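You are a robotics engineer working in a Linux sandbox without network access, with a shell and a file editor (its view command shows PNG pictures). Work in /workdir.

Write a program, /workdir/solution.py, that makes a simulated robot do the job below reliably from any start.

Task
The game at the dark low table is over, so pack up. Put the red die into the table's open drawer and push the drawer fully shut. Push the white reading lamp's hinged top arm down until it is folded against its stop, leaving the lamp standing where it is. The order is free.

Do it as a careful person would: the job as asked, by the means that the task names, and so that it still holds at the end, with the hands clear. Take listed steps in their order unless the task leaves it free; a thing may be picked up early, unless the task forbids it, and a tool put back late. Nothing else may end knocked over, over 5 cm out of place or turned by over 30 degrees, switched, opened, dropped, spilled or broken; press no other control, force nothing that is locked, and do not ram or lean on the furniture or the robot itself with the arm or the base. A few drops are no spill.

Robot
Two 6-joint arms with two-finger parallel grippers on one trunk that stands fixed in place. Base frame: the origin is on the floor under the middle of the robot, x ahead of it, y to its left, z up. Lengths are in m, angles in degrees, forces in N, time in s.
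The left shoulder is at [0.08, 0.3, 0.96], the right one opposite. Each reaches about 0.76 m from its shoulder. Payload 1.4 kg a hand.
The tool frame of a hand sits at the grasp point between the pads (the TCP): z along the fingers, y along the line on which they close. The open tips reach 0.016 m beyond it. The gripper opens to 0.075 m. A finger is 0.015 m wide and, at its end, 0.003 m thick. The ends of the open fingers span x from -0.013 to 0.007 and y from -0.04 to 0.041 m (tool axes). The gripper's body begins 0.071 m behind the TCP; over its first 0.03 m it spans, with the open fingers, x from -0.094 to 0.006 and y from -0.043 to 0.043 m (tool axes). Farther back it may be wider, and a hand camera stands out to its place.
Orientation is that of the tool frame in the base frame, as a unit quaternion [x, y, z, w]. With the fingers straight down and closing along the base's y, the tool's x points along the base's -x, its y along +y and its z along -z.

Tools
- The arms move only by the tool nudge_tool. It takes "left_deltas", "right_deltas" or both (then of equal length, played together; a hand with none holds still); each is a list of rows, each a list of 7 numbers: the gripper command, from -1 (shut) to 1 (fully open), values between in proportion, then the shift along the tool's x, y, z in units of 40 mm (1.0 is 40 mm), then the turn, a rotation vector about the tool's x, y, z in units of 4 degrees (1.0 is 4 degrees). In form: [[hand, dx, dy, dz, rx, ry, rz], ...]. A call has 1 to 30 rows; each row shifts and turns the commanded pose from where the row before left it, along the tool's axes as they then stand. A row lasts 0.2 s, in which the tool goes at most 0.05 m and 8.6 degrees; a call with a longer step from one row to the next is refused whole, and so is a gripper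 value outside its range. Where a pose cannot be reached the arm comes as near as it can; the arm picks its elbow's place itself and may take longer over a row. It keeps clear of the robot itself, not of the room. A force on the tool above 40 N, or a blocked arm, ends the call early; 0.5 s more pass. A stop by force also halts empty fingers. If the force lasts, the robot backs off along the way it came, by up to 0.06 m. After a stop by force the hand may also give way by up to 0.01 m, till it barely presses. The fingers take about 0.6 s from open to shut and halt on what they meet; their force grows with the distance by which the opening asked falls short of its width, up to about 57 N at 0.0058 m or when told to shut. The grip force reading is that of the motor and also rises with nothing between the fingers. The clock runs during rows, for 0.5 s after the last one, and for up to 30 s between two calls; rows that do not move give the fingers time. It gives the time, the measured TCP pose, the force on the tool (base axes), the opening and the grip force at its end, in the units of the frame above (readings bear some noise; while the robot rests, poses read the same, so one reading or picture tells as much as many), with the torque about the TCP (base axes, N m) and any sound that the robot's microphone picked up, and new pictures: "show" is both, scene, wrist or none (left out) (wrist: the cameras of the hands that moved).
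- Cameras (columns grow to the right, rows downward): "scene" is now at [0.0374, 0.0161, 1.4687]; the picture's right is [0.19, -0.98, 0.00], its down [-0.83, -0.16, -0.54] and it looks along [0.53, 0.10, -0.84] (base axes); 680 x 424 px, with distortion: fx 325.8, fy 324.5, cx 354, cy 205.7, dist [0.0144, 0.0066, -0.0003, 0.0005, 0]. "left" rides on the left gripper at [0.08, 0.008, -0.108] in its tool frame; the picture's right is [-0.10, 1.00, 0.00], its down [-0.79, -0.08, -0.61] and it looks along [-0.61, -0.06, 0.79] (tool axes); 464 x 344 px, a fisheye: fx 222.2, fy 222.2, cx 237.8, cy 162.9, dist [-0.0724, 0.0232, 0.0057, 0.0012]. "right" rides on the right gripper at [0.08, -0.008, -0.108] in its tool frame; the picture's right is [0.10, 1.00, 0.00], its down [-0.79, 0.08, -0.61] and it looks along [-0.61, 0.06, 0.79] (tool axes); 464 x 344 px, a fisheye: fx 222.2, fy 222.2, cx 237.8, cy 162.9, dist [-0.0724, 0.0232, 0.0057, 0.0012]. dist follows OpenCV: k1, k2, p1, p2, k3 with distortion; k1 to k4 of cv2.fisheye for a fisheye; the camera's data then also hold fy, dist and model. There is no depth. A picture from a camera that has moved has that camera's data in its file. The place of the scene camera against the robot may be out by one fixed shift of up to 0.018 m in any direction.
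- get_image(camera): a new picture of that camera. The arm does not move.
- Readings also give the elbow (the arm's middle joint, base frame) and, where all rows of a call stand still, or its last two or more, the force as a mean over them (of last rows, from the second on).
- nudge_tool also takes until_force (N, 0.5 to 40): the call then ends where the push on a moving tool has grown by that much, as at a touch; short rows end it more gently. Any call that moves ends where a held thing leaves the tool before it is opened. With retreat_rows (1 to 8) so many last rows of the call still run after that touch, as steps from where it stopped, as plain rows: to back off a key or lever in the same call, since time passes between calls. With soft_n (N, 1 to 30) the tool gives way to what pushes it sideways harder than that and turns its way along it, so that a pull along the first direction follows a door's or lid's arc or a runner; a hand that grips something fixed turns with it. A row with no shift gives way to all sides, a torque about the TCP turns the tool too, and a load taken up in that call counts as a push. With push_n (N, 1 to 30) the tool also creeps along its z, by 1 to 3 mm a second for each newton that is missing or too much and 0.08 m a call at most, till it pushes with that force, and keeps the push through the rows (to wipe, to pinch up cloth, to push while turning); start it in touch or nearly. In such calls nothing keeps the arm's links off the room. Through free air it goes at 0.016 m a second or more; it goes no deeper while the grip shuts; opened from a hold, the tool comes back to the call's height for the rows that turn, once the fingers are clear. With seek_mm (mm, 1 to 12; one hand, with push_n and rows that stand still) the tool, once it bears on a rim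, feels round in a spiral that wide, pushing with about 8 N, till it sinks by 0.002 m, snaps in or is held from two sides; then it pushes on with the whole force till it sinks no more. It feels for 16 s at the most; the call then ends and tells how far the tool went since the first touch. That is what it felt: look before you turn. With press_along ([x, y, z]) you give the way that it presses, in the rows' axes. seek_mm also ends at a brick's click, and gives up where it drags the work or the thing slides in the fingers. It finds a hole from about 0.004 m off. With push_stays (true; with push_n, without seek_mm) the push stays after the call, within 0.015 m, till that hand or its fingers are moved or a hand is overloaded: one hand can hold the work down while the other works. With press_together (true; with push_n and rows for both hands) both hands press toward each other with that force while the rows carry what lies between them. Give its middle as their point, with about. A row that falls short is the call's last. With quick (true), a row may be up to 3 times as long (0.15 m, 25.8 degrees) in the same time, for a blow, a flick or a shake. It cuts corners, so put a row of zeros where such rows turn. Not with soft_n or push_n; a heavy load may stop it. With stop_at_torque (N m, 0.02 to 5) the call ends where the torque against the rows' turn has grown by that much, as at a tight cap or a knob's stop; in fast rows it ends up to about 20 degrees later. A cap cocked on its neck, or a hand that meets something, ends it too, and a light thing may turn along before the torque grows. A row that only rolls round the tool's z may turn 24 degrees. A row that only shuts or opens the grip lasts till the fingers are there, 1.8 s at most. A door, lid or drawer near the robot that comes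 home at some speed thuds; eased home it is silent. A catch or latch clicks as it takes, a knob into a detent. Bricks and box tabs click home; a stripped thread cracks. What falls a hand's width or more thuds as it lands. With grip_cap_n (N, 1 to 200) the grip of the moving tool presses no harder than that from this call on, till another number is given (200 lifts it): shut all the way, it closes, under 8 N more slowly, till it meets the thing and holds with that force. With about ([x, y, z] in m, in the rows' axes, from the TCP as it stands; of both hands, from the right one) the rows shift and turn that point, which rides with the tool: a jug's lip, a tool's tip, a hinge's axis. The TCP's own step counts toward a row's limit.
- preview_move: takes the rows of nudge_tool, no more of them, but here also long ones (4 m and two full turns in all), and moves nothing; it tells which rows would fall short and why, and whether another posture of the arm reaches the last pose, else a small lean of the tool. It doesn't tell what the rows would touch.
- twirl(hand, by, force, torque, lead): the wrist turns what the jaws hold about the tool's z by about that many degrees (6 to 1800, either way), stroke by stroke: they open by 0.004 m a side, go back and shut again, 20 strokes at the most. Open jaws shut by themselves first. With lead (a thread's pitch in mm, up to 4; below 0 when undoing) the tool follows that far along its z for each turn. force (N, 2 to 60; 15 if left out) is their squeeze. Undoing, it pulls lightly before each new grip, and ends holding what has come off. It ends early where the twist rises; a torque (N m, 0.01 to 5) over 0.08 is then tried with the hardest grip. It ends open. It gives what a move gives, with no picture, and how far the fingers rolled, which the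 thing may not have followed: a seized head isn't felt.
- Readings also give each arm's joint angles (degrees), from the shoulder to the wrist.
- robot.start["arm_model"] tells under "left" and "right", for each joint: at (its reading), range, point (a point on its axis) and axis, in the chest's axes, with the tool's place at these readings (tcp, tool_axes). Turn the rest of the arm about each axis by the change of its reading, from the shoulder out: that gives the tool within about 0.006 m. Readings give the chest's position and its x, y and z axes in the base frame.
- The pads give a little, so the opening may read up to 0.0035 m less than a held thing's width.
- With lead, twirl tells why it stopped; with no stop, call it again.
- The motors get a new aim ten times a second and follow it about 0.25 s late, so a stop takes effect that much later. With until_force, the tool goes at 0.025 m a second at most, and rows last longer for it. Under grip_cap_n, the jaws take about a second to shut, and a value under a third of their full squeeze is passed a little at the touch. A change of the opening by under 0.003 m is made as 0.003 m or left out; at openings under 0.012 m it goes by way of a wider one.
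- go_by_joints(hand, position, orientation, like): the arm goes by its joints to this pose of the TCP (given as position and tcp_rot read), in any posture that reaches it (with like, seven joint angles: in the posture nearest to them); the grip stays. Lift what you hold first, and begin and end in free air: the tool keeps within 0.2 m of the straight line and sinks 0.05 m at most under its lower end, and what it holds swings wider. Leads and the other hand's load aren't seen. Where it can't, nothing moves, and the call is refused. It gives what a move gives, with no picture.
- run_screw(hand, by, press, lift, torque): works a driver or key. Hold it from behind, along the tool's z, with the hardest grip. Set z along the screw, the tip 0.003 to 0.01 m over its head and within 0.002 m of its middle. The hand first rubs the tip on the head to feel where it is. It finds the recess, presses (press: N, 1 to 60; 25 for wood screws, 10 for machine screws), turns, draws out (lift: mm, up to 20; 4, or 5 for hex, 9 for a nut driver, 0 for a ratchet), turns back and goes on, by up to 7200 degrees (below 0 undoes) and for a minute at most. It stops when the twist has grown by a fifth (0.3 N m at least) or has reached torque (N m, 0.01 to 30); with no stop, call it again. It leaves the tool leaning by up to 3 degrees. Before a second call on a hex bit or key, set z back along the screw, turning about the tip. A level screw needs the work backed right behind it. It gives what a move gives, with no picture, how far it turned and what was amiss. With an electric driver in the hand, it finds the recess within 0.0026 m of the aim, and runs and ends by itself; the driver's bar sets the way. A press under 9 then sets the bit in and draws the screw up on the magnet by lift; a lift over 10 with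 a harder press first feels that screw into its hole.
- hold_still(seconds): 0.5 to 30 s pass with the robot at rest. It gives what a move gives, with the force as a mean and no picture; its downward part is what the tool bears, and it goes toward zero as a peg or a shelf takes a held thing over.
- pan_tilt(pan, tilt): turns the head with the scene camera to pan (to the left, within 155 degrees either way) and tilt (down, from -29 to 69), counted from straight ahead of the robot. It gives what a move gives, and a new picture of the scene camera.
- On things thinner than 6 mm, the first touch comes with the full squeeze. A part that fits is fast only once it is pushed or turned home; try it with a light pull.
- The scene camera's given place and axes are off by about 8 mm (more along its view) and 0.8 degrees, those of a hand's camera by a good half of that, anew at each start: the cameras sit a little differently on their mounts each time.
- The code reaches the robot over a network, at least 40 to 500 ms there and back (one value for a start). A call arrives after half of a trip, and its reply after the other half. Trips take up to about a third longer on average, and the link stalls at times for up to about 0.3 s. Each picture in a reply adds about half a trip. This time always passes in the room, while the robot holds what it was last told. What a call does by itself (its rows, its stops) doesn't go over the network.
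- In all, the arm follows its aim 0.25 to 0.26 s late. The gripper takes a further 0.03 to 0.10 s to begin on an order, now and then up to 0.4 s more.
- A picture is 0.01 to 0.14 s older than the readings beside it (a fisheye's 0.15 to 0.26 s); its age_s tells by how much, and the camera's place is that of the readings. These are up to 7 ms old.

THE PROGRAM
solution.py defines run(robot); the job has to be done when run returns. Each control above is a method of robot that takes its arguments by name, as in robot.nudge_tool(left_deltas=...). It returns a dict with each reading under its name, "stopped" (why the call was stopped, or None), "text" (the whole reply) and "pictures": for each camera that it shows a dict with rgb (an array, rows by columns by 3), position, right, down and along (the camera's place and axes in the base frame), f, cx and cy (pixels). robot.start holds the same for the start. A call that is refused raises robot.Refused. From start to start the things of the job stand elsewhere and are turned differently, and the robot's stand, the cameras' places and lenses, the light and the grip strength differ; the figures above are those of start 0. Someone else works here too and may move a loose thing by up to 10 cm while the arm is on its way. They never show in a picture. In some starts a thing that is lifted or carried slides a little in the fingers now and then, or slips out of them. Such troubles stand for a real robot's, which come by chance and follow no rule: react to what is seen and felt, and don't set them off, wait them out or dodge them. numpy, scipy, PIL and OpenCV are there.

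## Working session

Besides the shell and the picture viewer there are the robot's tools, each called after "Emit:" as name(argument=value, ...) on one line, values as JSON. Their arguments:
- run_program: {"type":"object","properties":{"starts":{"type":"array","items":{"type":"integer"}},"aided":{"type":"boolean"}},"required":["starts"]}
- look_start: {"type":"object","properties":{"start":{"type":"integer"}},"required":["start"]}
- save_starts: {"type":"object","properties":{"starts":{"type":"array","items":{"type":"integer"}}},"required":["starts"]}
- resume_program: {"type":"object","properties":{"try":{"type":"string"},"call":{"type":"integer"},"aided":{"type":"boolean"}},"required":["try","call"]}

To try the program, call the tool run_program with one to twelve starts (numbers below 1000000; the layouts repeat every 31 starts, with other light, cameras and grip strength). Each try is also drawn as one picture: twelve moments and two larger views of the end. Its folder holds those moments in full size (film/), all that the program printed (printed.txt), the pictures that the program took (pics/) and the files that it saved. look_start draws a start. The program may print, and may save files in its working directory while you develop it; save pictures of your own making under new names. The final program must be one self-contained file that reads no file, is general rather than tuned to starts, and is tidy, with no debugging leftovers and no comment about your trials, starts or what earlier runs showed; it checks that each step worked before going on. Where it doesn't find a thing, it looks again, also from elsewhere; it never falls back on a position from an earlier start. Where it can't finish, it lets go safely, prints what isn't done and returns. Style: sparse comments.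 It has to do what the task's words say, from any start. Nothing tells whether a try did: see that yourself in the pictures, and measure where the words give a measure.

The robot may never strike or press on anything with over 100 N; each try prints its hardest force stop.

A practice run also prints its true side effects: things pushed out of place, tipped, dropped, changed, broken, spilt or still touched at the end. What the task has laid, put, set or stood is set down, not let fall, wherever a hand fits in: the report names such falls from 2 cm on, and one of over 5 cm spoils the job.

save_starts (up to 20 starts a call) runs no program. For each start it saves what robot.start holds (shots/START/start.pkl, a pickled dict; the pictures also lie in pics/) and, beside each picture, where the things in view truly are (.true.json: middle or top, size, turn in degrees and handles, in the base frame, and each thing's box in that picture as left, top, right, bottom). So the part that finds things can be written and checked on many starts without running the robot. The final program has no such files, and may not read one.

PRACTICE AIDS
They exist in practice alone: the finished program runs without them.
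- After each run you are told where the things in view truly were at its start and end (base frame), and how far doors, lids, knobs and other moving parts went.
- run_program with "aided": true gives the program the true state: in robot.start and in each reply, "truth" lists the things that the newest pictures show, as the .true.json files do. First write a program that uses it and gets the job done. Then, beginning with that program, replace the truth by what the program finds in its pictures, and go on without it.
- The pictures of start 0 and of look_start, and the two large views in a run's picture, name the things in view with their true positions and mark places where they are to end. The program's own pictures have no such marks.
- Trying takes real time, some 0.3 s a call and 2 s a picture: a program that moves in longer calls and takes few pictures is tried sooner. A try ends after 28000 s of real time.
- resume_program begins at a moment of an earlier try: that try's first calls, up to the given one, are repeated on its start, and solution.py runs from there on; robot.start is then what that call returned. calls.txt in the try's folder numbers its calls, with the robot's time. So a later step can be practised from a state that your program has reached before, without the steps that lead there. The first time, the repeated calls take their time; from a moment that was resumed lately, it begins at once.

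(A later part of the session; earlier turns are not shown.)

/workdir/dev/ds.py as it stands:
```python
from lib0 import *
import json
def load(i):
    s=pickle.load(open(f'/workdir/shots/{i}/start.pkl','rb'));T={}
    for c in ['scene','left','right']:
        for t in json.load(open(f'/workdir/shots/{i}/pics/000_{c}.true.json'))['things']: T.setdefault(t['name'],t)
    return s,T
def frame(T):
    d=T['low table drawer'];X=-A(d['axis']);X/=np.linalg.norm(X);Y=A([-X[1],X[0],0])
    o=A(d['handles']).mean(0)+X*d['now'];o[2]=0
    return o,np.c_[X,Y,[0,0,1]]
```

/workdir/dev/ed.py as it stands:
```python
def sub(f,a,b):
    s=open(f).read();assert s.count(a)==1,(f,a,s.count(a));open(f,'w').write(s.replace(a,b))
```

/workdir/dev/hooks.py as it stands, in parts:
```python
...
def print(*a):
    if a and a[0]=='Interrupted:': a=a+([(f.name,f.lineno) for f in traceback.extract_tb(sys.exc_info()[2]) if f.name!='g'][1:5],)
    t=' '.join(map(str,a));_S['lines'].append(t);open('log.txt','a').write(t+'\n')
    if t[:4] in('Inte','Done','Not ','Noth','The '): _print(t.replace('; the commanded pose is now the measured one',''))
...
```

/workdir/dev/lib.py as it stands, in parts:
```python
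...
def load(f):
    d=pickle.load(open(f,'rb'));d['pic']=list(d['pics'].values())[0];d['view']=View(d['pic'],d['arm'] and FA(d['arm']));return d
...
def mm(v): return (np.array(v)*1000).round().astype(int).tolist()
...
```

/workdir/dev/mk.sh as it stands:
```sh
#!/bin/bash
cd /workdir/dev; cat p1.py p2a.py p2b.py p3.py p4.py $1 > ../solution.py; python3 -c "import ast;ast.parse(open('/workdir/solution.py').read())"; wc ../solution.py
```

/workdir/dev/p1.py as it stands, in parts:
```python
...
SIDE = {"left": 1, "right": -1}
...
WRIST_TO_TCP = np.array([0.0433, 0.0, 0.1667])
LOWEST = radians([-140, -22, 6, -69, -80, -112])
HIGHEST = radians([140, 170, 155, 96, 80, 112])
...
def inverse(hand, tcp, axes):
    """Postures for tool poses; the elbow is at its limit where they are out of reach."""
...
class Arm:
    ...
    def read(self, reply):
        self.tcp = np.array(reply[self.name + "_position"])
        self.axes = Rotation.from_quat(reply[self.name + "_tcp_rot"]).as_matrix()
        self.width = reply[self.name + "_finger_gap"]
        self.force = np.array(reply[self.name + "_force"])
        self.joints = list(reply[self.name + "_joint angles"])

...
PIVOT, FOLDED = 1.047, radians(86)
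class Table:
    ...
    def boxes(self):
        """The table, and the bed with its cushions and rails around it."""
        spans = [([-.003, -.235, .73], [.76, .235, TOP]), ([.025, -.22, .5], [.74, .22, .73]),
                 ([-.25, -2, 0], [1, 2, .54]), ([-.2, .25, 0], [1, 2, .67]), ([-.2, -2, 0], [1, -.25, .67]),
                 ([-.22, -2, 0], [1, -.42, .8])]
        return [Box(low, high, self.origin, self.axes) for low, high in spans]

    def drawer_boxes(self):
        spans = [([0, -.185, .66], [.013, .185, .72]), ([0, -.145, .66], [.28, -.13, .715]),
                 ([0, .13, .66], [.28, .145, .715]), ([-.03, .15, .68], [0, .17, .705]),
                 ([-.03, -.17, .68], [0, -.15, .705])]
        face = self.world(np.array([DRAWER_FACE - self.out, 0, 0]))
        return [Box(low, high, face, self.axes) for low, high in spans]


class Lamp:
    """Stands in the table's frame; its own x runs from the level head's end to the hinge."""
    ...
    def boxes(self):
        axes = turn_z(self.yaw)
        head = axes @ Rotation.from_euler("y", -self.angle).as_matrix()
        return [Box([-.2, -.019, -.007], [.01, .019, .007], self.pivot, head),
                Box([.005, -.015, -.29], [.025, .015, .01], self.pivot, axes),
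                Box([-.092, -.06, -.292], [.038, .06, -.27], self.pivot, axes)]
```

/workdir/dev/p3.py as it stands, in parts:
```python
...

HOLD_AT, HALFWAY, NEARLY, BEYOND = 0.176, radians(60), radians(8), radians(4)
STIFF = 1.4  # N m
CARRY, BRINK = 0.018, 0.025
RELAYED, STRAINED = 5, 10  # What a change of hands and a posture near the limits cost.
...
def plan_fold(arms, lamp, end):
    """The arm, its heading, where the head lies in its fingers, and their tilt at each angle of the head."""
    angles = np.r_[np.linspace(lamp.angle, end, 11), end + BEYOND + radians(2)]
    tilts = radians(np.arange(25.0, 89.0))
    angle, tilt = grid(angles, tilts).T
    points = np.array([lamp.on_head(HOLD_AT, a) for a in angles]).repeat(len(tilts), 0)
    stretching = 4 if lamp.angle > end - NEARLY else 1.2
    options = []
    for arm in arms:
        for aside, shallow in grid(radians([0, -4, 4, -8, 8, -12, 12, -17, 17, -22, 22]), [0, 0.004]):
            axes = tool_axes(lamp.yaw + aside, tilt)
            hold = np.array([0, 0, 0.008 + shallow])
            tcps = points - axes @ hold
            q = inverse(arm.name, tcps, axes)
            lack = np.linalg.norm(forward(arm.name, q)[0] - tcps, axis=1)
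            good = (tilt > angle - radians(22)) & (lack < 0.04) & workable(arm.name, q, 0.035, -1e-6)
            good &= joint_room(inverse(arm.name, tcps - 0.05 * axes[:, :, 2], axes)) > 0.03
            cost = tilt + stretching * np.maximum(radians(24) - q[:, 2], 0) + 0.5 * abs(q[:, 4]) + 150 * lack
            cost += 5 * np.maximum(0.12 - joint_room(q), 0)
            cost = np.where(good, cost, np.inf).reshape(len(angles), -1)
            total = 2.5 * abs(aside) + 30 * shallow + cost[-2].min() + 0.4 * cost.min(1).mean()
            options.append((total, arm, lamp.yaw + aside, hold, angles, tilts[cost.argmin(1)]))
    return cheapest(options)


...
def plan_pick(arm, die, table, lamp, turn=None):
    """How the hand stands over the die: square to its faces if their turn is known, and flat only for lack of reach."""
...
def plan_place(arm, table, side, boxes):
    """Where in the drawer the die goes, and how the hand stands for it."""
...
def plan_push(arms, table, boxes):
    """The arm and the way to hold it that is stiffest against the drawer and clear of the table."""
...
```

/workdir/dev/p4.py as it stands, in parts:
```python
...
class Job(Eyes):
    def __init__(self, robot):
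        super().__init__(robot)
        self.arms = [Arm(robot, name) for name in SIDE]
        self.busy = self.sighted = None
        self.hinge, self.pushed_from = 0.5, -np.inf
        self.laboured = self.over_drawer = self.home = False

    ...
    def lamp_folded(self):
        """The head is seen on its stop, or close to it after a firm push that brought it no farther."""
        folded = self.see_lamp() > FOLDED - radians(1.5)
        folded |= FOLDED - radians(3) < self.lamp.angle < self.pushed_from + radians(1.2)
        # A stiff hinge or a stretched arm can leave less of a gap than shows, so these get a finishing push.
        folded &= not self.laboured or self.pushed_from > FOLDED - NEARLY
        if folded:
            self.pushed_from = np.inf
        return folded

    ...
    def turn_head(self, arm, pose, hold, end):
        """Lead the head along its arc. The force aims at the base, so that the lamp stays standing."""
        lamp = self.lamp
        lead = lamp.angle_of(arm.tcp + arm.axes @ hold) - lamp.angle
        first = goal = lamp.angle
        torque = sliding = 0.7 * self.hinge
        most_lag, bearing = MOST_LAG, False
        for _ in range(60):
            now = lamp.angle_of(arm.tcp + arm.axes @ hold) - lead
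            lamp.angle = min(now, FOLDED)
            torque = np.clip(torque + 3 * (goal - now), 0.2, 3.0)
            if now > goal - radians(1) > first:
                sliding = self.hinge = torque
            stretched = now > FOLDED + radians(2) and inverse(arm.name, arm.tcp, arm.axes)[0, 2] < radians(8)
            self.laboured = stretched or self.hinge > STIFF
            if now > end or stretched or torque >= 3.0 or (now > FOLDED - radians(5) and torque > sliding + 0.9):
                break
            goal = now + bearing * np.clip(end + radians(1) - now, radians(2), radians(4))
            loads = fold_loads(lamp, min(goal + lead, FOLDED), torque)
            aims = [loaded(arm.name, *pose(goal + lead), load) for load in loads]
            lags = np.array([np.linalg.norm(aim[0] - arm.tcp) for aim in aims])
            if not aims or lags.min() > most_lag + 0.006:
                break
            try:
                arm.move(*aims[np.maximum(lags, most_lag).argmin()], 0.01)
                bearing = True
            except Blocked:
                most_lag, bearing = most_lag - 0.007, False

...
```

```bash
cd /workdir/dev; python3 - <<'EOF'
from ed import sub
sub('p3.py','HOLD_AT, HALFWAY, NEARLY, BEYOND = 0.176, radians(60), radians(8), radians(4)\nSTIFF = 1.4  # N m\n','HOLD_AT, HALFWAY, BEYOND = 0.176, radians(60), radians(4)\n')
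sub('p3.py','    stretching = 4 if lamp.angle > end - NEARLY else 1.2\n','')
sub('p3.py','stretching * np','1.2 * np')
sub('p4.py','self.laboured = self.over_drawer','self.over_drawer')
sub('p4.py','''        # A stiff hinge or a stretched arm can leave less of a gap than shows, so these get a finishing push.
        folded &= not self.laboured or self.pushed_from > FOLDED - NEARLY
''','')
sub('p4.py','''            stretched = now > FOLDED + radians(2) and inverse(arm.name, arm.tcp, arm.axes)[0, 2] < radians(8)
            self.laboured = stretched or self.hinge > STIFF
            if now > end or stretched or torque''','''            if now > end or torque''')
sub('p1.py','LOWEST = radians([-140, -22, 6, -69, -80, -112])','LOWEST = radians([-140, -22, 12, -69, -80, -112])  # A straighter elbow can tip over backward and stay there.')
EOF
cat > j4.py <<'EOF'
import ds,sys
exec(open('lib.py').read())
class A:
    def __init__(s,n): s.name=n
arms=[A(n) for n in SIDE]
groups={}
for i in range(31):
    s,T=ds.load(i);o,R=ds.frame(T);k=tuple(mm(o[:2]))
    t=Table(o[0],o[1],np.arctan2(R[1,0],R[0,0]),T['low table drawer']['now'])
    first=k not in groups
    groups.setdefault(k,[]).append(i)
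    l=Lamp(t,dict(lamp_x=.184,lamp_y=-.1,lamp_turn=0,angle=radians(61)));out=[]
    for floor in (6,12):
        LOWEST[2]=radians(floor);o=''
        l.angle=radians(61)
        if first:
            a,h,hold,_,_=plan_fold(arms,l,FOLDED);o+='fold %s %.0f %.0f '%(a.name[0],np.degrees(h-l.yaw),hold[2]*1e3)
        l.angle=FOLDED
        if first:
            room=t.boxes()+t.drawer_boxes()+l.boxes()
            o+='place '+' '.join('%.1f'%plan_place(a,t,sd,room)[0] for a in arms for sd in (1,-1))
            a,w=plan_push(arms,t,t.boxes()+l.boxes());o+=' push %s %s '%(a.name[0],np.r_[w[0]*100,np.degrees(w[1:])].round().astype(int).tolist())
        o+='pick '+' '.join('%.1f'%plan_pick(a,np.array(T['dice']['centre']),t,l)[0] for a in arms)
        out.append(o)
    print(i,' | '.join(out))
print(groups)
EOF
python3 j4.py
```

```text
0 fold r -12 12 place 0.6 inf 0.1 0.1 push r [-10, 0, 100, 75, 82] pick 0.0 31.0 | fold r -12 12 place 0.6 inf 0.1 0.1 push r [-10, 0, 100, 75, 82] pick 0.0 31.0
1 fold r 0 8 place 0.1 0.5 0.1 0.1 push r [-10, 15, 100, 75, 82] pick 0.0 0.5 | fold r 0 8 place 0.1 0.5 0.1 0.1 push r [-10, 15, 100, 75, 82] pick 0.0 0.5
2 pick 0.1 0.6 | pick 0.1 0.6
3 pick 0.2 0.5 | pick 0.2 0.5
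4 pick 0.1 0.6 | pick 0.2 0.6
5 pick 0.0 0.5 | pick 0.0 0.5
6 fold r 0 8 place inf inf 0.1 0.1 push r [-10, 0, -100, 60, 75] pick inf 0.6 | fold r 0 8 place inf inf 0.2 0.1 push r [-10, 0, -100, 60, 75] pick inf 0.6
7 fold r 0 12 place 0.1 0.1 0.1 0.1 push l [10, -15, 100, 60, 75] pick 0.0 inf | fold r -4 12 place 0.1 0.1 0.1 0.1 push l [10, -15, 100, 60, 75] pick 0.0 inf
8 fold r 0 8 place 0.1 0.6 0.1 0.1 push r [10, -15, -100, 40, 82] pick 0.6 0.3 | fold r 0 8 place 0.1 0.6 0.1 0.1 push r [10, -15, -100, 40, 82] pick 0.6 0.3
9 pick 0.0 0.3 | pick 0.0 0.4
10 fold l 0 8 place 0.1 0.1 0.5 0.1 push l [10, -15, -100, 75, 82] pick 0.2 0.1 | fold l 0 8 place 0.1 0.1 0.5 0.1 push l [10, -15, -100, 75, 82] pick 0.3 0.1
11 pick 0.2 0.4 | pick 0.2 0.4
12 pick 0.2 0.3 | pick 0.2 0.3
13 pick 0.7 inf | pick 0.7 inf
14 pick inf 0.6 | pick inf 0.6
15 fold r 0 8 place 0.1 0.1 0.1 0.1 push r [0, 15, -100, 60, 75] pick inf 0.1 | fold r 0 8 place 0.1 0.1 0.1 0.1 push r [0, 15, -100, 60, 75] pick inf 0.2
16 pick 0.2 0.7 | pick 0.2 0.8
17 pick 0.5 30.9 | pick 0.6 30.9
18 fold r 0 8 place 0.2 0.8 0.1 0.1 push r [-5, 15, 100, 75, 82] pick 0.0 0.4 | fold r 0 8 place 0.2 0.8 0.1 0.1 push r [-5, 15, 100, 75, 82] pick 0.0 0.5
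19 pick 0.0 30.8 | pick 0.0 30.8
20 pick 0.3 0.6 | pick 0.3 0.6
21 fold l 0 8 place 0.1 0.1 0.1 0.1 push r [0, 15, -100, 50, 68] pick 0.5 0.2 | fold l 0 8 place 0.1 0.1 0.1 0.1 push r [0, 15, -100, 50, 68] pick 0.5 0.2
22 fold r -4 8 place inf inf 0.1 0.1 push r [0, 0, 100, 75, 82] pick 0.6 0.4 | fold r -4 8 place inf inf 0.1 0.1 push r [0, 0, 100, 75, 82] pick 0.6 0.5
23 pick 0.1 inf | pick 0.1 inf
24 pick 0.1 inf | pick 0.1 inf
25 pick 0.1 0.2 | pick 0.1 0.2
26 fold r 0 8 place 0.1 0.7 0.1 0.1 push r [10, -15, -100, 20, 75] pick 0.5 0.3 | fold r 0 8 place 0.1 0.7 0.1 0.1 push r [10, -15, -100, 20, 75] pick 0.6 0.3
27 fold r 0 8 place inf inf 0.1 0.1 push r [-10, 0, -100, 60, 75] pick inf 0.5 | fold r 0 8 place inf inf 0.1 0.1 push r [-10, 0, -100, 60, 75] pick inf 0.5
28 pick inf 0.5 | pick inf 0.6
29 pick 0.7 inf | pick 0.7 inf
30 pick 0.2 0.3 | pick 0.2 0.3
{(582, -58): [0, 2, 11, 19], (511, 13): [1, 3, 4, 5, 9, 12, 13, 16, 23, 24, 25, 29, 30], (579, -157): [6, 14], (511, 84): [7], (470, -152): [8], (508, -16): [10, 17, 20], (437, -157): [15], (511, -58): [18], (437, -87): [21, 28], (582, -199): [22], (420, -202): [26], (508, -228): [27]}
```

```bash
cd /workdir/dev; ./mk.sh hooks.py
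```

```text
 1327  7875 67120 ../solution.py
```

Emit:
run_program(starts=[38,193,224,228,104,219], aided=true)

```text
start 38: the program ran to its end; ended at 139 s after 94 calls; force stops 0; side effects: none; picture: runs/062_start38/film.png
truly, at the start (base frame, m): dice middle [0.532, 0.301, 0.763], turned 162.0 degrees; inside of the low table drawer top [0.553, 0.126, 0.673], turned -45.0 degrees; low table drawer middle [0.53, 0.103, 0.683], slid to 0.12 (shut 0.0, open 0.22); reading lamp head middle [0.651, 0.083, 1.047], turned to -0.0 degrees (shut -86.0, open 0.0); coaster middle [0.475, 0.133, 0.676], turned -45.0 degrees; reading lamp key middle [0.645, 0.122, 0.776], slid to -0.0 (shut 0.0, open 0.001); reading lamp middle [0.693, 0.125, 0.905], turned -45.0 degrees; low table middle [0.778, 0.351, 0.632], turned -45.0 degrees
truly, at the end (base frame, m): dice middle [0.532, 0.301, 0.763], turned 162.0 degrees; low table drawer middle [0.53, 0.103, 0.683], slid to 0.12 (shut 0.0, open 0.22); reading lamp head middle [0.705, 0.137, 0.962], turned to -84.7 degrees (shut -86.0, open 0.0)
truly, parts that move: low table drawer slides from 0 (shut) to 220 (open) mm: 120 at the start, 120 to 120 on the way, 120 at the end; reading lamp head turns from -86 (shut) to 0 (open) degrees: -0 at the start, -84.7 to -0 on the way, -84.7 at the end; reading lamp key slides from 0 (shut) to 1 (open) mm: -0 at the start, -0 to -0 on the way, -0 at the end

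start 193: the program ran to its end; ended at 174 s after 101 calls; force stops 0; side effects: none; picture: runs/062_start193/film.png
truly, at the start (base frame, m): dice middle [0.532, 0.301, 0.763], turned 162.0 degrees; inside of the low table drawer top [0.553, 0.126, 0.673], turned -45.0 degrees; low table drawer middle [0.53, 0.103, 0.683], slid to 0.12 (shut 0.0, open 0.22); reading lamp head middle [0.651, 0.083, 1.047], turned to -0.0 degrees (shut -86.0, open 0.0); coaster middle [0.475, 0.133, 0.676], turned -45.0 degrees; reading lamp key middle [0.645, 0.122, 0.776], slid to -0.0 (shut 0.0, open 0.001); reading lamp middle [0.693, 0.125, 0.905], turned -45.0 degrees; low table middle [0.778, 0.351, 0.632], turned -45.0 degrees
truly, at the end (base frame, m): dice middle [0.532, 0.301, 0.763], turned 162.0 degrees; low table drawer middle [0.53, 0.103, 0.683], slid to 0.12 (shut 0.0, open 0.22); reading lamp head middle [0.706, 0.138, 0.962], turned to -85.5 degrees (shut -86.0, open 0.0)
truly, parts that move: low table drawer slides from 0 (shut) to 220 (open) mm: 120 at the start, 120 to 120 on the way, 120 at the end; reading lamp head turns from -86 (shut) to 0 (open) degrees: -0 at the start, -85.5 to -0 on the way, -85.5 at the end; reading lamp key slides from 0 (shut) to 1 (open) mm: -0 at the start, -0 to -0 on the way, -0 at the end

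start 224: the program ran to its end; ended at 196 s after 128 calls; force stops 0; side effects: none; picture: runs/062_start224/film.png
truly, at the start (base frame, m): dice middle [0.532, 0.301, 0.763], turned 162.0 degrees; inside of the low table drawer top [0.553, 0.126, 0.673], turned -45.0 degrees; low table drawer middle [0.53, 0.103, 0.683], slid to 0.12 (shut 0.0, open 0.22); reading lamp head middle [0.651, 0.083, 1.047], turned to -0.0 degrees (shut -86.0, open 0.0); coaster middle [0.475, 0.133, 0.676], turned -45.0 degrees; reading lamp key middle [0.645, 0.122, 0.776], slid to -0.0 (shut 0.0, open 0.001); reading lamp middle [0.693, 0.125, 0.905], turned -45.0 degrees; low table middle [0.778, 0.351, 0.632], turned -45.0 degrees
truly, at the end (base frame, m): dice middle [0.532, 0.301, 0.763], turned 162.0 degrees; low table drawer middle [0.53, 0.103, 0.683], slid to 0.12 (shut 0.0, open 0.22); reading lamp head middle [0.706, 0.139, 0.962], turned to -85.3 degrees (shut -86.0, open 0.0)
truly, parts that move: low table drawer slides from 0 (shut) to 220 (open) mm: 120 at the start, 120 to 120 on the way, 120 at the end; reading lamp head turns from -86 (shut) to 0 (open) degrees: -0 at the start, -85.3 to -0 on the way, -85.3 at the end; reading lamp key slides from 0 (shut) to 1 (open) mm: -0 at the start, -0 to -0 on the way, -0 at the end

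start 228: the program ran to its end; ended at 219 s after 157 calls; force stops 0; side effects: none; picture: runs/062_start228/film.png
truly, at the start (base frame, m): dice middle [0.553, 0.049, 0.763], turned -28.0 degrees; inside of the low table drawer top [0.624, -0.016, 0.673], turned -45.0 degrees; low table drawer middle [0.6, -0.039, 0.683], slid to 0.12 (shut 0.0, open 0.22); reading lamp head middle [0.722, -0.059, 1.047], turned to -0.0 degrees (shut -86.0, open 0.0); coaster middle [0.546, -0.008, 0.676], turned -45.0 degrees; cushion middle [0.543, 0.559, 0.564]
truly, at the end (base frame, m): dice middle [0.553, 0.049, 0.763], turned -28.0 degrees; inside of the low table drawer top [0.624, -0.016, 0.673], turned -45.0 degrees; low table drawer middle [0.6, -0.039, 0.683], slid to 0.12 (shut 0.0, open 0.22); reading lamp head middle [0.777, 0.003, 0.962], turned to -85.2 degrees (shut -86.0, open 0.0)
truly, parts that move: low table drawer slides from 0 (shut) to 220 (open) mm: 120 at the start, 120 to 120 on the way, 120 at the end; reading lamp head turns from -86 (shut) to 0 (open) degrees: -0 at the start, -85.2 to -0 on the way, -85.2 at the end; reading lamp key slides from 0 (shut) to 1 (open) mm: -0 at the start, -0 to -0 on the way, -0 at the end

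start 104: the program ran to its end; ended at 253 s after 143 calls; force stops 0; side effects: none; picture: runs/062_start104/film.png
truly, at the start (base frame, m): dice middle [0.553, 0.049, 0.763], turned -28.0 degrees; inside of the low table drawer top [0.624, -0.016, 0.673], turned -45.0 degrees; low table drawer middle [0.6, -0.039, 0.683], slid to 0.12 (shut 0.0, open 0.22); reading lamp head middle [0.722, -0.059, 1.047], turned to -0.0 degrees (shut -86.0, open 0.0); coaster middle [0.546, -0.008, 0.676], turned -45.0 degrees; cushion middle [0.543, 0.559, 0.564]
truly, at the end (base frame, m): dice middle [0.553, 0.049, 0.763], turned -28.0 degrees; inside of the low table drawer top [0.624, -0.016, 0.673], turned -45.0 degrees; low table drawer middle [0.6, -0.039, 0.683], slid to 0.12 (shut 0.0, open 0.22); reading lamp head middle [0.763, 0.009, 0.962], turned to -81.5 degrees (shut -86.0, open 0.0)
truly, parts that move: low table drawer slides from 0 (shut) to 220 (open) mm: 120 at the start, 120 to 120 on the way, 120 at the end; reading lamp head turns from -86 (shut) to 0 (open) degrees: -0 at the start, -81.5 to -0 on the way, -81.5 at the end; reading lamp key slides from 0 (shut) to 1 (open) mm: -0 at the start, -0 to -0 on the way, -0 at the end

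start 219: the program ran to its end; ended at 144 s after 112 calls; force stops 0; side effects: none; picture: runs/062_start219/film.png
truly, at the start (base frame, m): dice middle [0.552, 0.124, 0.763], turned 3.0 degrees; inside of the low table drawer top [0.624, -0.016, 0.673], turned -45.0 degrees; low table drawer middle [0.6, -0.039, 0.683], slid to 0.12 (shut 0.0, open 0.22); reading lamp head middle [0.722, -0.059, 1.047], turned to -0.0 degrees (shut -86.0, open 0.0); coaster middle [0.546, -0.008, 0.676], turned -45.0 degrees; cushion middle [0.543, 0.559, 0.564]
truly, at the end (base frame, m): dice middle [0.552, 0.124, 0.763], turned 3.0 degrees; inside of the low table drawer top [0.624, -0.016, 0.673], turned -45.0 degrees; low table drawer middle [0.6, -0.039, 0.683], slid to 0.12 (shut 0.0, open 0.22); reading lamp head middle [0.778, -0.001, 0.962], turned to -85.9 degrees (shut -86.0, open 0.0)
truly, parts that move: low table drawer slides from 0 (shut) to 220 (open) mm: 120 at the start, 120 to 120 on the way, 120 at the end; reading lamp head turns from -86 (shut) to 0 (open) degrees: -0 at the start, -85.9 to -0 on the way, -85.9 at the end; reading lamp key slides from 0 (shut) to 1 (open) mm: -0 at the start, -0 to -0 on the way, -0 at the end
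```

```bash
cd /workdir; for r in 062_start104 062_start228; do echo == $r; cat runs/$r/log.txt | cut -c1-170; awk '$2>76' runs/$r/fold.txt | cut -c1-190 ; done
```

```text
== 062_start104
table [581, -64] out 122 ('err', [-5, -4, 0], 'yaw -0.1', 120) home False
see ang -0.1 turn 0.2 at [185, -102, 0] | true 0.0 0.0 [184, -99] griperr [-4, -7, 0]
sight ang -0.8 turn -0.0 at [185, -102, -8] | true 0.0 0.0 [184, -99] griperr [0, -1, -6]
sight ang -0.7 turn 0.0 at [185, -102, -9] | true 0.0 0.0 [184, -99] griperr [3, -2, -7]
 pushed to 62.5 hinge 1.60 lag 85
see ang 61.0 turn 1.1 at [184, -101, -9] | true 59.6 -0.4 [183, -100] griperr [5, -2, -11]
sight ang 59.0 turn -0.0 at [184, -101, -7] | true 59.6 -0.4 [183, -100] griperr [19, -5, -6]
 stop: lag before 72 asked 80 step 11 dq [1.0, -4.0, 2.0, 3.0, -1.0, 1.0] rot 9 F [8.1 1.1 0.7]
 stop: lag before 77 asked 79 step 7 dq [2.0, -6.0, -2.0, 2.0, 3.0, 2.0] rot 8 F [ 6.6  1.9 -0.3]
 pushed to 81.4 hinge 2.62 lag 71
see ang 81.9 turn -6.9 at [190, -94, -7] | true 79.8 -8.1 [190, -92] griperr [26, -8, -8]
 stop: lag before 85 asked 81 step 6 dq [2.0, -3.0, 2.0, 6.0, 2.0, 2.0] rot 11 F [10.3  4.1  0. ]
 pushed to 81.6 hinge 2.62 lag 76
see ang 83.2 turn -9.9 at [188, -89, -7] | true 81.0 -10.2 [188, -87] griperr [27, -7, -8]
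 stop: lag before 75 asked 82 step 8 dq [1.0, -4.0, -0.0, 7.0, 1.0, 2.0] rot 11 F [9.8 4.4 0.8]
 stop: lag before 0 asked 73 step 73 dq [1.0, -2.0, 1.0, 7.0, 2.0, 2.0] rot 11 F [ 7.6  2.8 -0.3]
 pushed to 82.8 hinge 2.62 lag 73
see ang 83.7 turn -13.4 at [188, -86, -7] | true 81.5 -13.5 [187, -84] griperr [27, -7, -8]
now 76.7 tq 2.50 load [13.0, -7.0] asked 78 [4, 43, -66] after 81 J [81, 28, -6] w 34 r 163 F [6.0, -3.0, -0.0] None BLOCK
now 78.6 tq 2.61 load [14.0, -7.0] asked 71 [-3, 47, -54] after 66 J [82, 25, -1] w 34 r 167 F [-5.0, -3.0, 6.0] None 
now 78.4 tq 2.62 load [14.0, -7.0] asked 73 [7, 45, -57] after 72 J [82, 28, -8] w 34 r 164 F [-8.0, -1.0, 6.0] None 
now 80.2 tq 2.73 load [15.0, -6.0] asked 71 [9, 47, -53] after 69 J [83, 28, -12] w 34 r 163 F [-7.0, -2.0, 4.0] None 
now 82.1 tq 2.84 load [16.0, -6.0] asked 76 [8, 49, -58] after 71 J [85, 26, -16] w 33 r 165 F [-13.0, 1.0, 7.0] None 
now 81.9 tq 1.83 load [9.0, -8.0] asked 82 [-15, 31, -75] after 78 J [87, 30, -22] w 34 r 195 F [-13.0, 1.0, 7.0] None 
now 81.6 tq 1.85 load [10.0, -7.0] asked 77 [-9, 29, -71] after 76 J [90, 25, -19] w 34 r 195 F [-2.0, -2.0, 7.0] None 
now 82.6 tq 2.00 load [11.0, -8.0] asked 87 [-16, 33, -80] after 84 J [90, 25, -20] w 34 r 198 F [-13.0, -0.0, 8.0] None 
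now 82.7 tq 2.21 load [12.0, -8.0] asked 80 [-13, 34, -72] after 87 J [90, 24, -21] w 34 r 192 F [11.0, -3.0, 0.0] None BLOCK
now 82.8 tq 2.41 load [13.0, -7.0] asked 75 [-10, 36, -65] after 70 J [88, 28, -22] w 34 r 194 F [3.0, -4.0, 2.0] None 
now 82.3 tq 2.44 load [13.0, -8.0] asked 79 [-10, 35, -71] after 79 J [87, 30, -23] w 34 r 194 F [8.0, -6.0, 3.0] None 
now 82.1 tq 2.66 load [15.0, -8.0] asked 76 [-7, 37, -67] after 76 J [88, 29, -22] w 34 r 194 F [7.0, -5.0, 2.0] None 
now 83.2 tq 1.83 load [10.0, -6.0] asked 78 [-14, 24, -73] after 74 J [88, 27, -23] w 34 r 176 F [-14.0, 2.0, 9.0] None 
now 83.2 tq 1.83 load [10.0, -7.0] asked 82 [-14, 24, -77] after 82 J [91, 22, -22] w 34 r 176 F [11.0, -2.0, 1.0] None BLOCK
now 84.0 tq 2.00 load [11.0, -6.0] asked 73 [-14, 25, -68] after 76 J [88, 27, -24] w 33 r 173 F [8.0, -2.0, -0.0] None BLOCK
now 83.3 tq 2.03 load [11.0, -6.0] asked 68 [-10, 23, -63] after 65 J [88, 27, -22] w 33 r 175 F [-12.0, 1.0, 8.0] None 
now 83.3 tq 2.03 load [11.0, -6.0] asked 70 [-10, 24, -66] after 70 J [88, 26, -22] w 33 r 175 F [-8.0, -0.0, 6.0] None 
now 83.3 tq 2.24 load [12.0, -6.0] asked 69 [-9, 26, -63] after 69 J [88, 27, -22] w 33 r 175 F [-4.0, -2.0, 5.0] None 
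now 83.3 tq 2.45 load [14.0, -6.0] asked 68 [-8, 27, -62] after 68 J [88, 27, -23] w 33 r 175 F [-3.0, -1.0, 4.0] None 
now 83.3 tq 2.66 load [15.0, -7.0] asked 73 [-9, 29, -67] after 73 J [88, 28, -23] w 33 r 175 F [-7.0, -1.0, 6.0] None 
== 062_start228
table [575, -66] out 121 ('err', [-11, -1, 0], 'yaw -0.3', 120) home False
see ang -0.2 turn 0.3 at [186, -102, 0] | true 0.0 0.0 [184, -99] griperr [-9, -5, 1]
sight ang -0.9 turn -0.0 at [186, -102, -9] | true 0.0 0.0 [184, -99] griperr [0, -3, -6]
sight ang -0.9 turn 0.0 at [186, -102, -10] | true 0.0 0.0 [184, -99] griperr [4, -3, -7]
 pushed to 61.4 hinge 1.72 lag 82
see ang 59.3 turn 0.7 at [184, -101, -10] | true 58.4 -0.4 [184, -99] griperr [4, -4, -11]
sight ang 59.9 turn 0.5 at [184, -101, -8] | true 58.4 -0.4 [184, -99] griperr [3, -5, -11]
 stop: lag before 73 asked 79 step 11 dq [2.0, -10.0, -10.0, 9.0, 2.0, 2.0] rot 9 F [ 7.6  2.1 -0.7]
 stop: lag before 76 asked 82 step 6 dq [3.0, -4.0, -0.0, 4.0, 3.0, 2.0] rot 10 F [ 8.5  3.7 -0.3]
 pushed to 88.4 hinge 1.45 lag 0
see ang 85.4 turn -2.2 at [184, -102, -8] | true 83.9 -2.8 [184, -98] griperr [4, -7, -9]
 stop: lag before 81 asked 88 step 14 dq [1.0, -10.0, -11.0, 11.0, 0.0, 2.0] rot 11 F [ 9.   2.  -1.8]
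 stop: lag before 74 asked 80 step 6 dq [1.0, -4.0, -0.0, 6.0, 2.0, 2.0] rot 11 F [ 8.1  3.2 -1. ]
 stop: lag before 70 asked 75 step 4 dq [2.0, -4.0, -1.0, 6.0, 2.0, 2.0] rot 10 F [2.2 0.1 0.8]
 pushed to 89.2 hinge 1.98 lag 70
see ang 86.9 turn -7.7 at [188, -99, -8] | true 85.2 -8.9 [188, -97] griperr [4, -6, -9]
now 77.7 tq 1.32 load [7.0, -7.0] asked 86 [-3, 31, -81] after 83 J [78, 40, -16] w 36 r 183 F [-4.0, -1.0, 8.0] None 
now 81.4 tq 1.34 load [7.0, -6.0] asked 75 [4, 31, -69] after 73 J [82, 37, -23] w 35 r 184 F [-15.0, 5.0, 9.0] None 
now 84.8 tq 1.37 load [7.0, -6.0] asked 79 [3, 32, -72] after 77 J [90, 24, -20] w 35 r 187 F [7.0, -4.0, -1.0] true 83.4 -1.2 [3, 1, 0] BLOCK
now 87.9 tq 1.42 load [8.0, -7.0] asked 79 [-10, 37, -70] after 80 J [87, 29, -21] w 35 r 185 F [-5.0, -1.0, 6.0] true 83.5 -2.0 [0, 2, 0] 
now 87.3 tq 1.45 load [8.0, -6.0] asked 72 [-1, 35, -63] after 72 J [88, 28, -21] w 35 r 184 F [1.0, -3.0, 3.0] true 83.7 -2.0 [0, 2, 0] 
now 87.7 tq 1.62 load [9.0, -6.0] asked 72 [0, 38, -61] after 71 J [88, 28, -21] w 35 r 184 F [-9.0, -1.0, 6.0] true 83.7 -2.0 [0, 2, 0] 
now 87.8 tq 1.79 load [10.0, -7.0] asked 79 [-1, 41, -68] after 79 J [88, 28, -21] w 35 r 184 F [-5.0, -2.0, 5.0] true 83.7 -2.4 [0, 2, 0] 
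now 87.8 tq 1.96 load [11.0, -6.0] asked 77 [1, 44, -64] after 77 J [88, 28, -21] w 35 r 184 F [-5.0, -3.0, 5.0] true 83.8 -2.4 [0, 2, 0] 
now 87.9 tq 2.12 load [12.0, -6.0] asked 76 [3, 47, -60] after 75 J [88, 27, -20] w 35 r 184 F [-9.0, -1.0, 6.0] true 83.8 -2.4 [0, 2, 0] 
now 88.1 tq 2.28 load [12.0, -7.0] asked 81 [2, 50, -65] after 85 J [88, 27, -21] w 35 r 182 F [9.0, -3.0, -0.0] true 83.9 -2.8 [0, 2, 0] BLOCK
now 85.0 tq 1.01 load [5.0, -6.0] asked 84 [-16, 25, -79] after 80 J [82, 38, -25] w 34 r 178 F [-8.0, 1.0, 7.0] true 84.0 -2.8 [0, 2, 0] 
now 85.1 tq 1.01 load [5.0, -7.0] asked 88 [-5, 22, -85] after 91 J [90, 24, -21] w 33 r 176 F [8.0, -5.0, -2.0] true 84.3 -4.5 [17, 1, 1] BLOCK
now 89.0 tq 1.01 load [5.0, -6.0] asked 74 [-12, 21, -70] after 71 J [88, 26, -20] w 33 r 178 F [-13.0, 3.0, 7.0] true 84.4 -5.7 [14, 2, 1] 
now 88.5 tq 1.04 load [6.0, -6.0] asked 73 [-10, 21, -70] after 75 J [88, 27, -21] w 33 r 177 F [-13.0, 3.0, 8.0] true 84.4 -6.1 [12, 2, 1] 
now 88.6 tq 1.17 load [6.0, -6.0] asked 70 [-8, 22, -67] after 71 J [88, 27, -21] w 33 r 176 F [-6.0, 0.0, 5.0] true 84.5 -6.1 [12, 2, 1] 
now 88.6 tq 1.29 load [7.0, -6.0] asked 79 [-10, 25, -75] after 78 J [87, 28, -22] w 33 r 177 F [-13.0, 3.0, 8.0] true 84.5 -6.1 [12, 2, 1] 
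now 88.6 tq 1.42 load [8.0, -6.0] asked 73 [-7, 26, -68] after 74 J [88, 27, -22] w 33 r 176 F [-4.0, -1.0, 5.0] true 84.6 -6.1 [14, 2, 1] 
now 88.8 tq 1.54 load [8.0, -6.0] asked 80 [-9, 28, -75] after 82 J [88, 27, -23] w 33 r 174 F [8.0, -3.0, -1.0] true 84.6 -6.5 [12, 2, 1] BLOCK
now 88.9 tq 1.65 load [9.0, -5.0] asked 67 [-6, 29, -61] after 61 J [88, 27, -21] w 33 r 180 F [-14.0, 3.0, 7.0] true 84.7 -6.9 [12, 2, 1] 
now 88.8 tq 1.65 load [9.0, -6.0] asked 71 [-6, 30, -65] after 74 J [88, 27, -22] w 33 r 177 F [-7.0, 0.0, 8.0] true 84.7 -7.3 [12, 3, 1] 
now 89.0 tq 1.76 load [10.0, -6.0] asked 69 [-5, 30, -63] after 70 J [88, 27, -22] w 33 r 176 F [-4.0, -2.0, 5.0] true 84.8 -7.3 [11, 2, 1] 
now 89.0 tq 1.87 load [10.0, -6.0] asked 74 [-6, 32, -67] after 77 J [88, 28, -24] w 33 r 175 F [2.0, -1.0, 1.0] true 84.8 -7.3 [9, 3, 1] BLOCK
now 88.8 tq 1.98 load [11.0, -5.0] asked 64 [-2, 34, -55] after 62 J [88, 28, -23] w 33 r 176 F [1.0, -4.0, 3.0] true 84.9 -8.1 [9, 3, 0] 
now 88.8 tq 1.98 load [11.0, -5.0] asked 63 [-1, 33, -55] after 63 J [88, 28, -23] w 33 r 177 F [-6.0, -2.0, 6.0] true 84.9 -8.1 [9, 3, 0] 
now 88.9 tq 2.10 load [12.0, -6.0] asked 67 [-2, 35, -57] after 67 J [88, 26, -22] w 33 r 177 F [-2.0, -3.0, 4.0] true 84.9 -8.1 [10, 3, 1] 
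now 89.3 tq 2.19 load [12.0, -6.0] asked 64 [-1, 36, -53] after 64 J [88, 28, -23] w 33 r 176 F [1.0, -4.0, 3.0] true 85.0 -8.1 [9, 3, 0] 
now 89.1 tq 2.30 load [13.0, -6.0] asked 67 [-1, 38, -56] after 67 J [88, 28, -24] w 33 r 177 F [-2.0, -4.0, 4.0] true 85.0 -8.1 [9, 3, 0] 
now 89.0 tq 2.41 load [13.0, -6.0] asked 64 [1, 39, -52] after 65 J [88, 27, -22] w 33 r 176 F [-1.0, -4.0, 4.0] true 85.0 -8.1 [9, 3, 1] 
now 89.3 tq 2.50 load [14.0, -6.0] asked 67 [0, 41, -54] after 66 J [88, 28, -24] w 33 r 177 F [-5.0, -2.0, 4.0] true 85.1 -8.1 [8, 3, 0] 
now 89.2 tq 2.61 load [14.0, -6.0] asked 64 [2, 42, -49] after 64 J [88, 28, -24] w 33 r 177 F [-4.0, -3.0, 4.0] true 85.1 -8.1 [8, 3, 0] 
now 89.2 tq 2.71 load [15.0, -6.0] asked 67 [2, 44, -51] after 67 J [88, 28, -24] w 33 r 177 F [-7.0, -2.0, 4.0] true 85.1 -8.6 [8, 3, 0] 
now 89.2 tq 2.82 load [16.0, -6.0] asked 70 [2, 45, -53] after 69 J [88, 28, -24] w 33 r 177 F [-6.0, -3.0, 5.0] true 85.1 -8.6 [8, 3, 0] 
```

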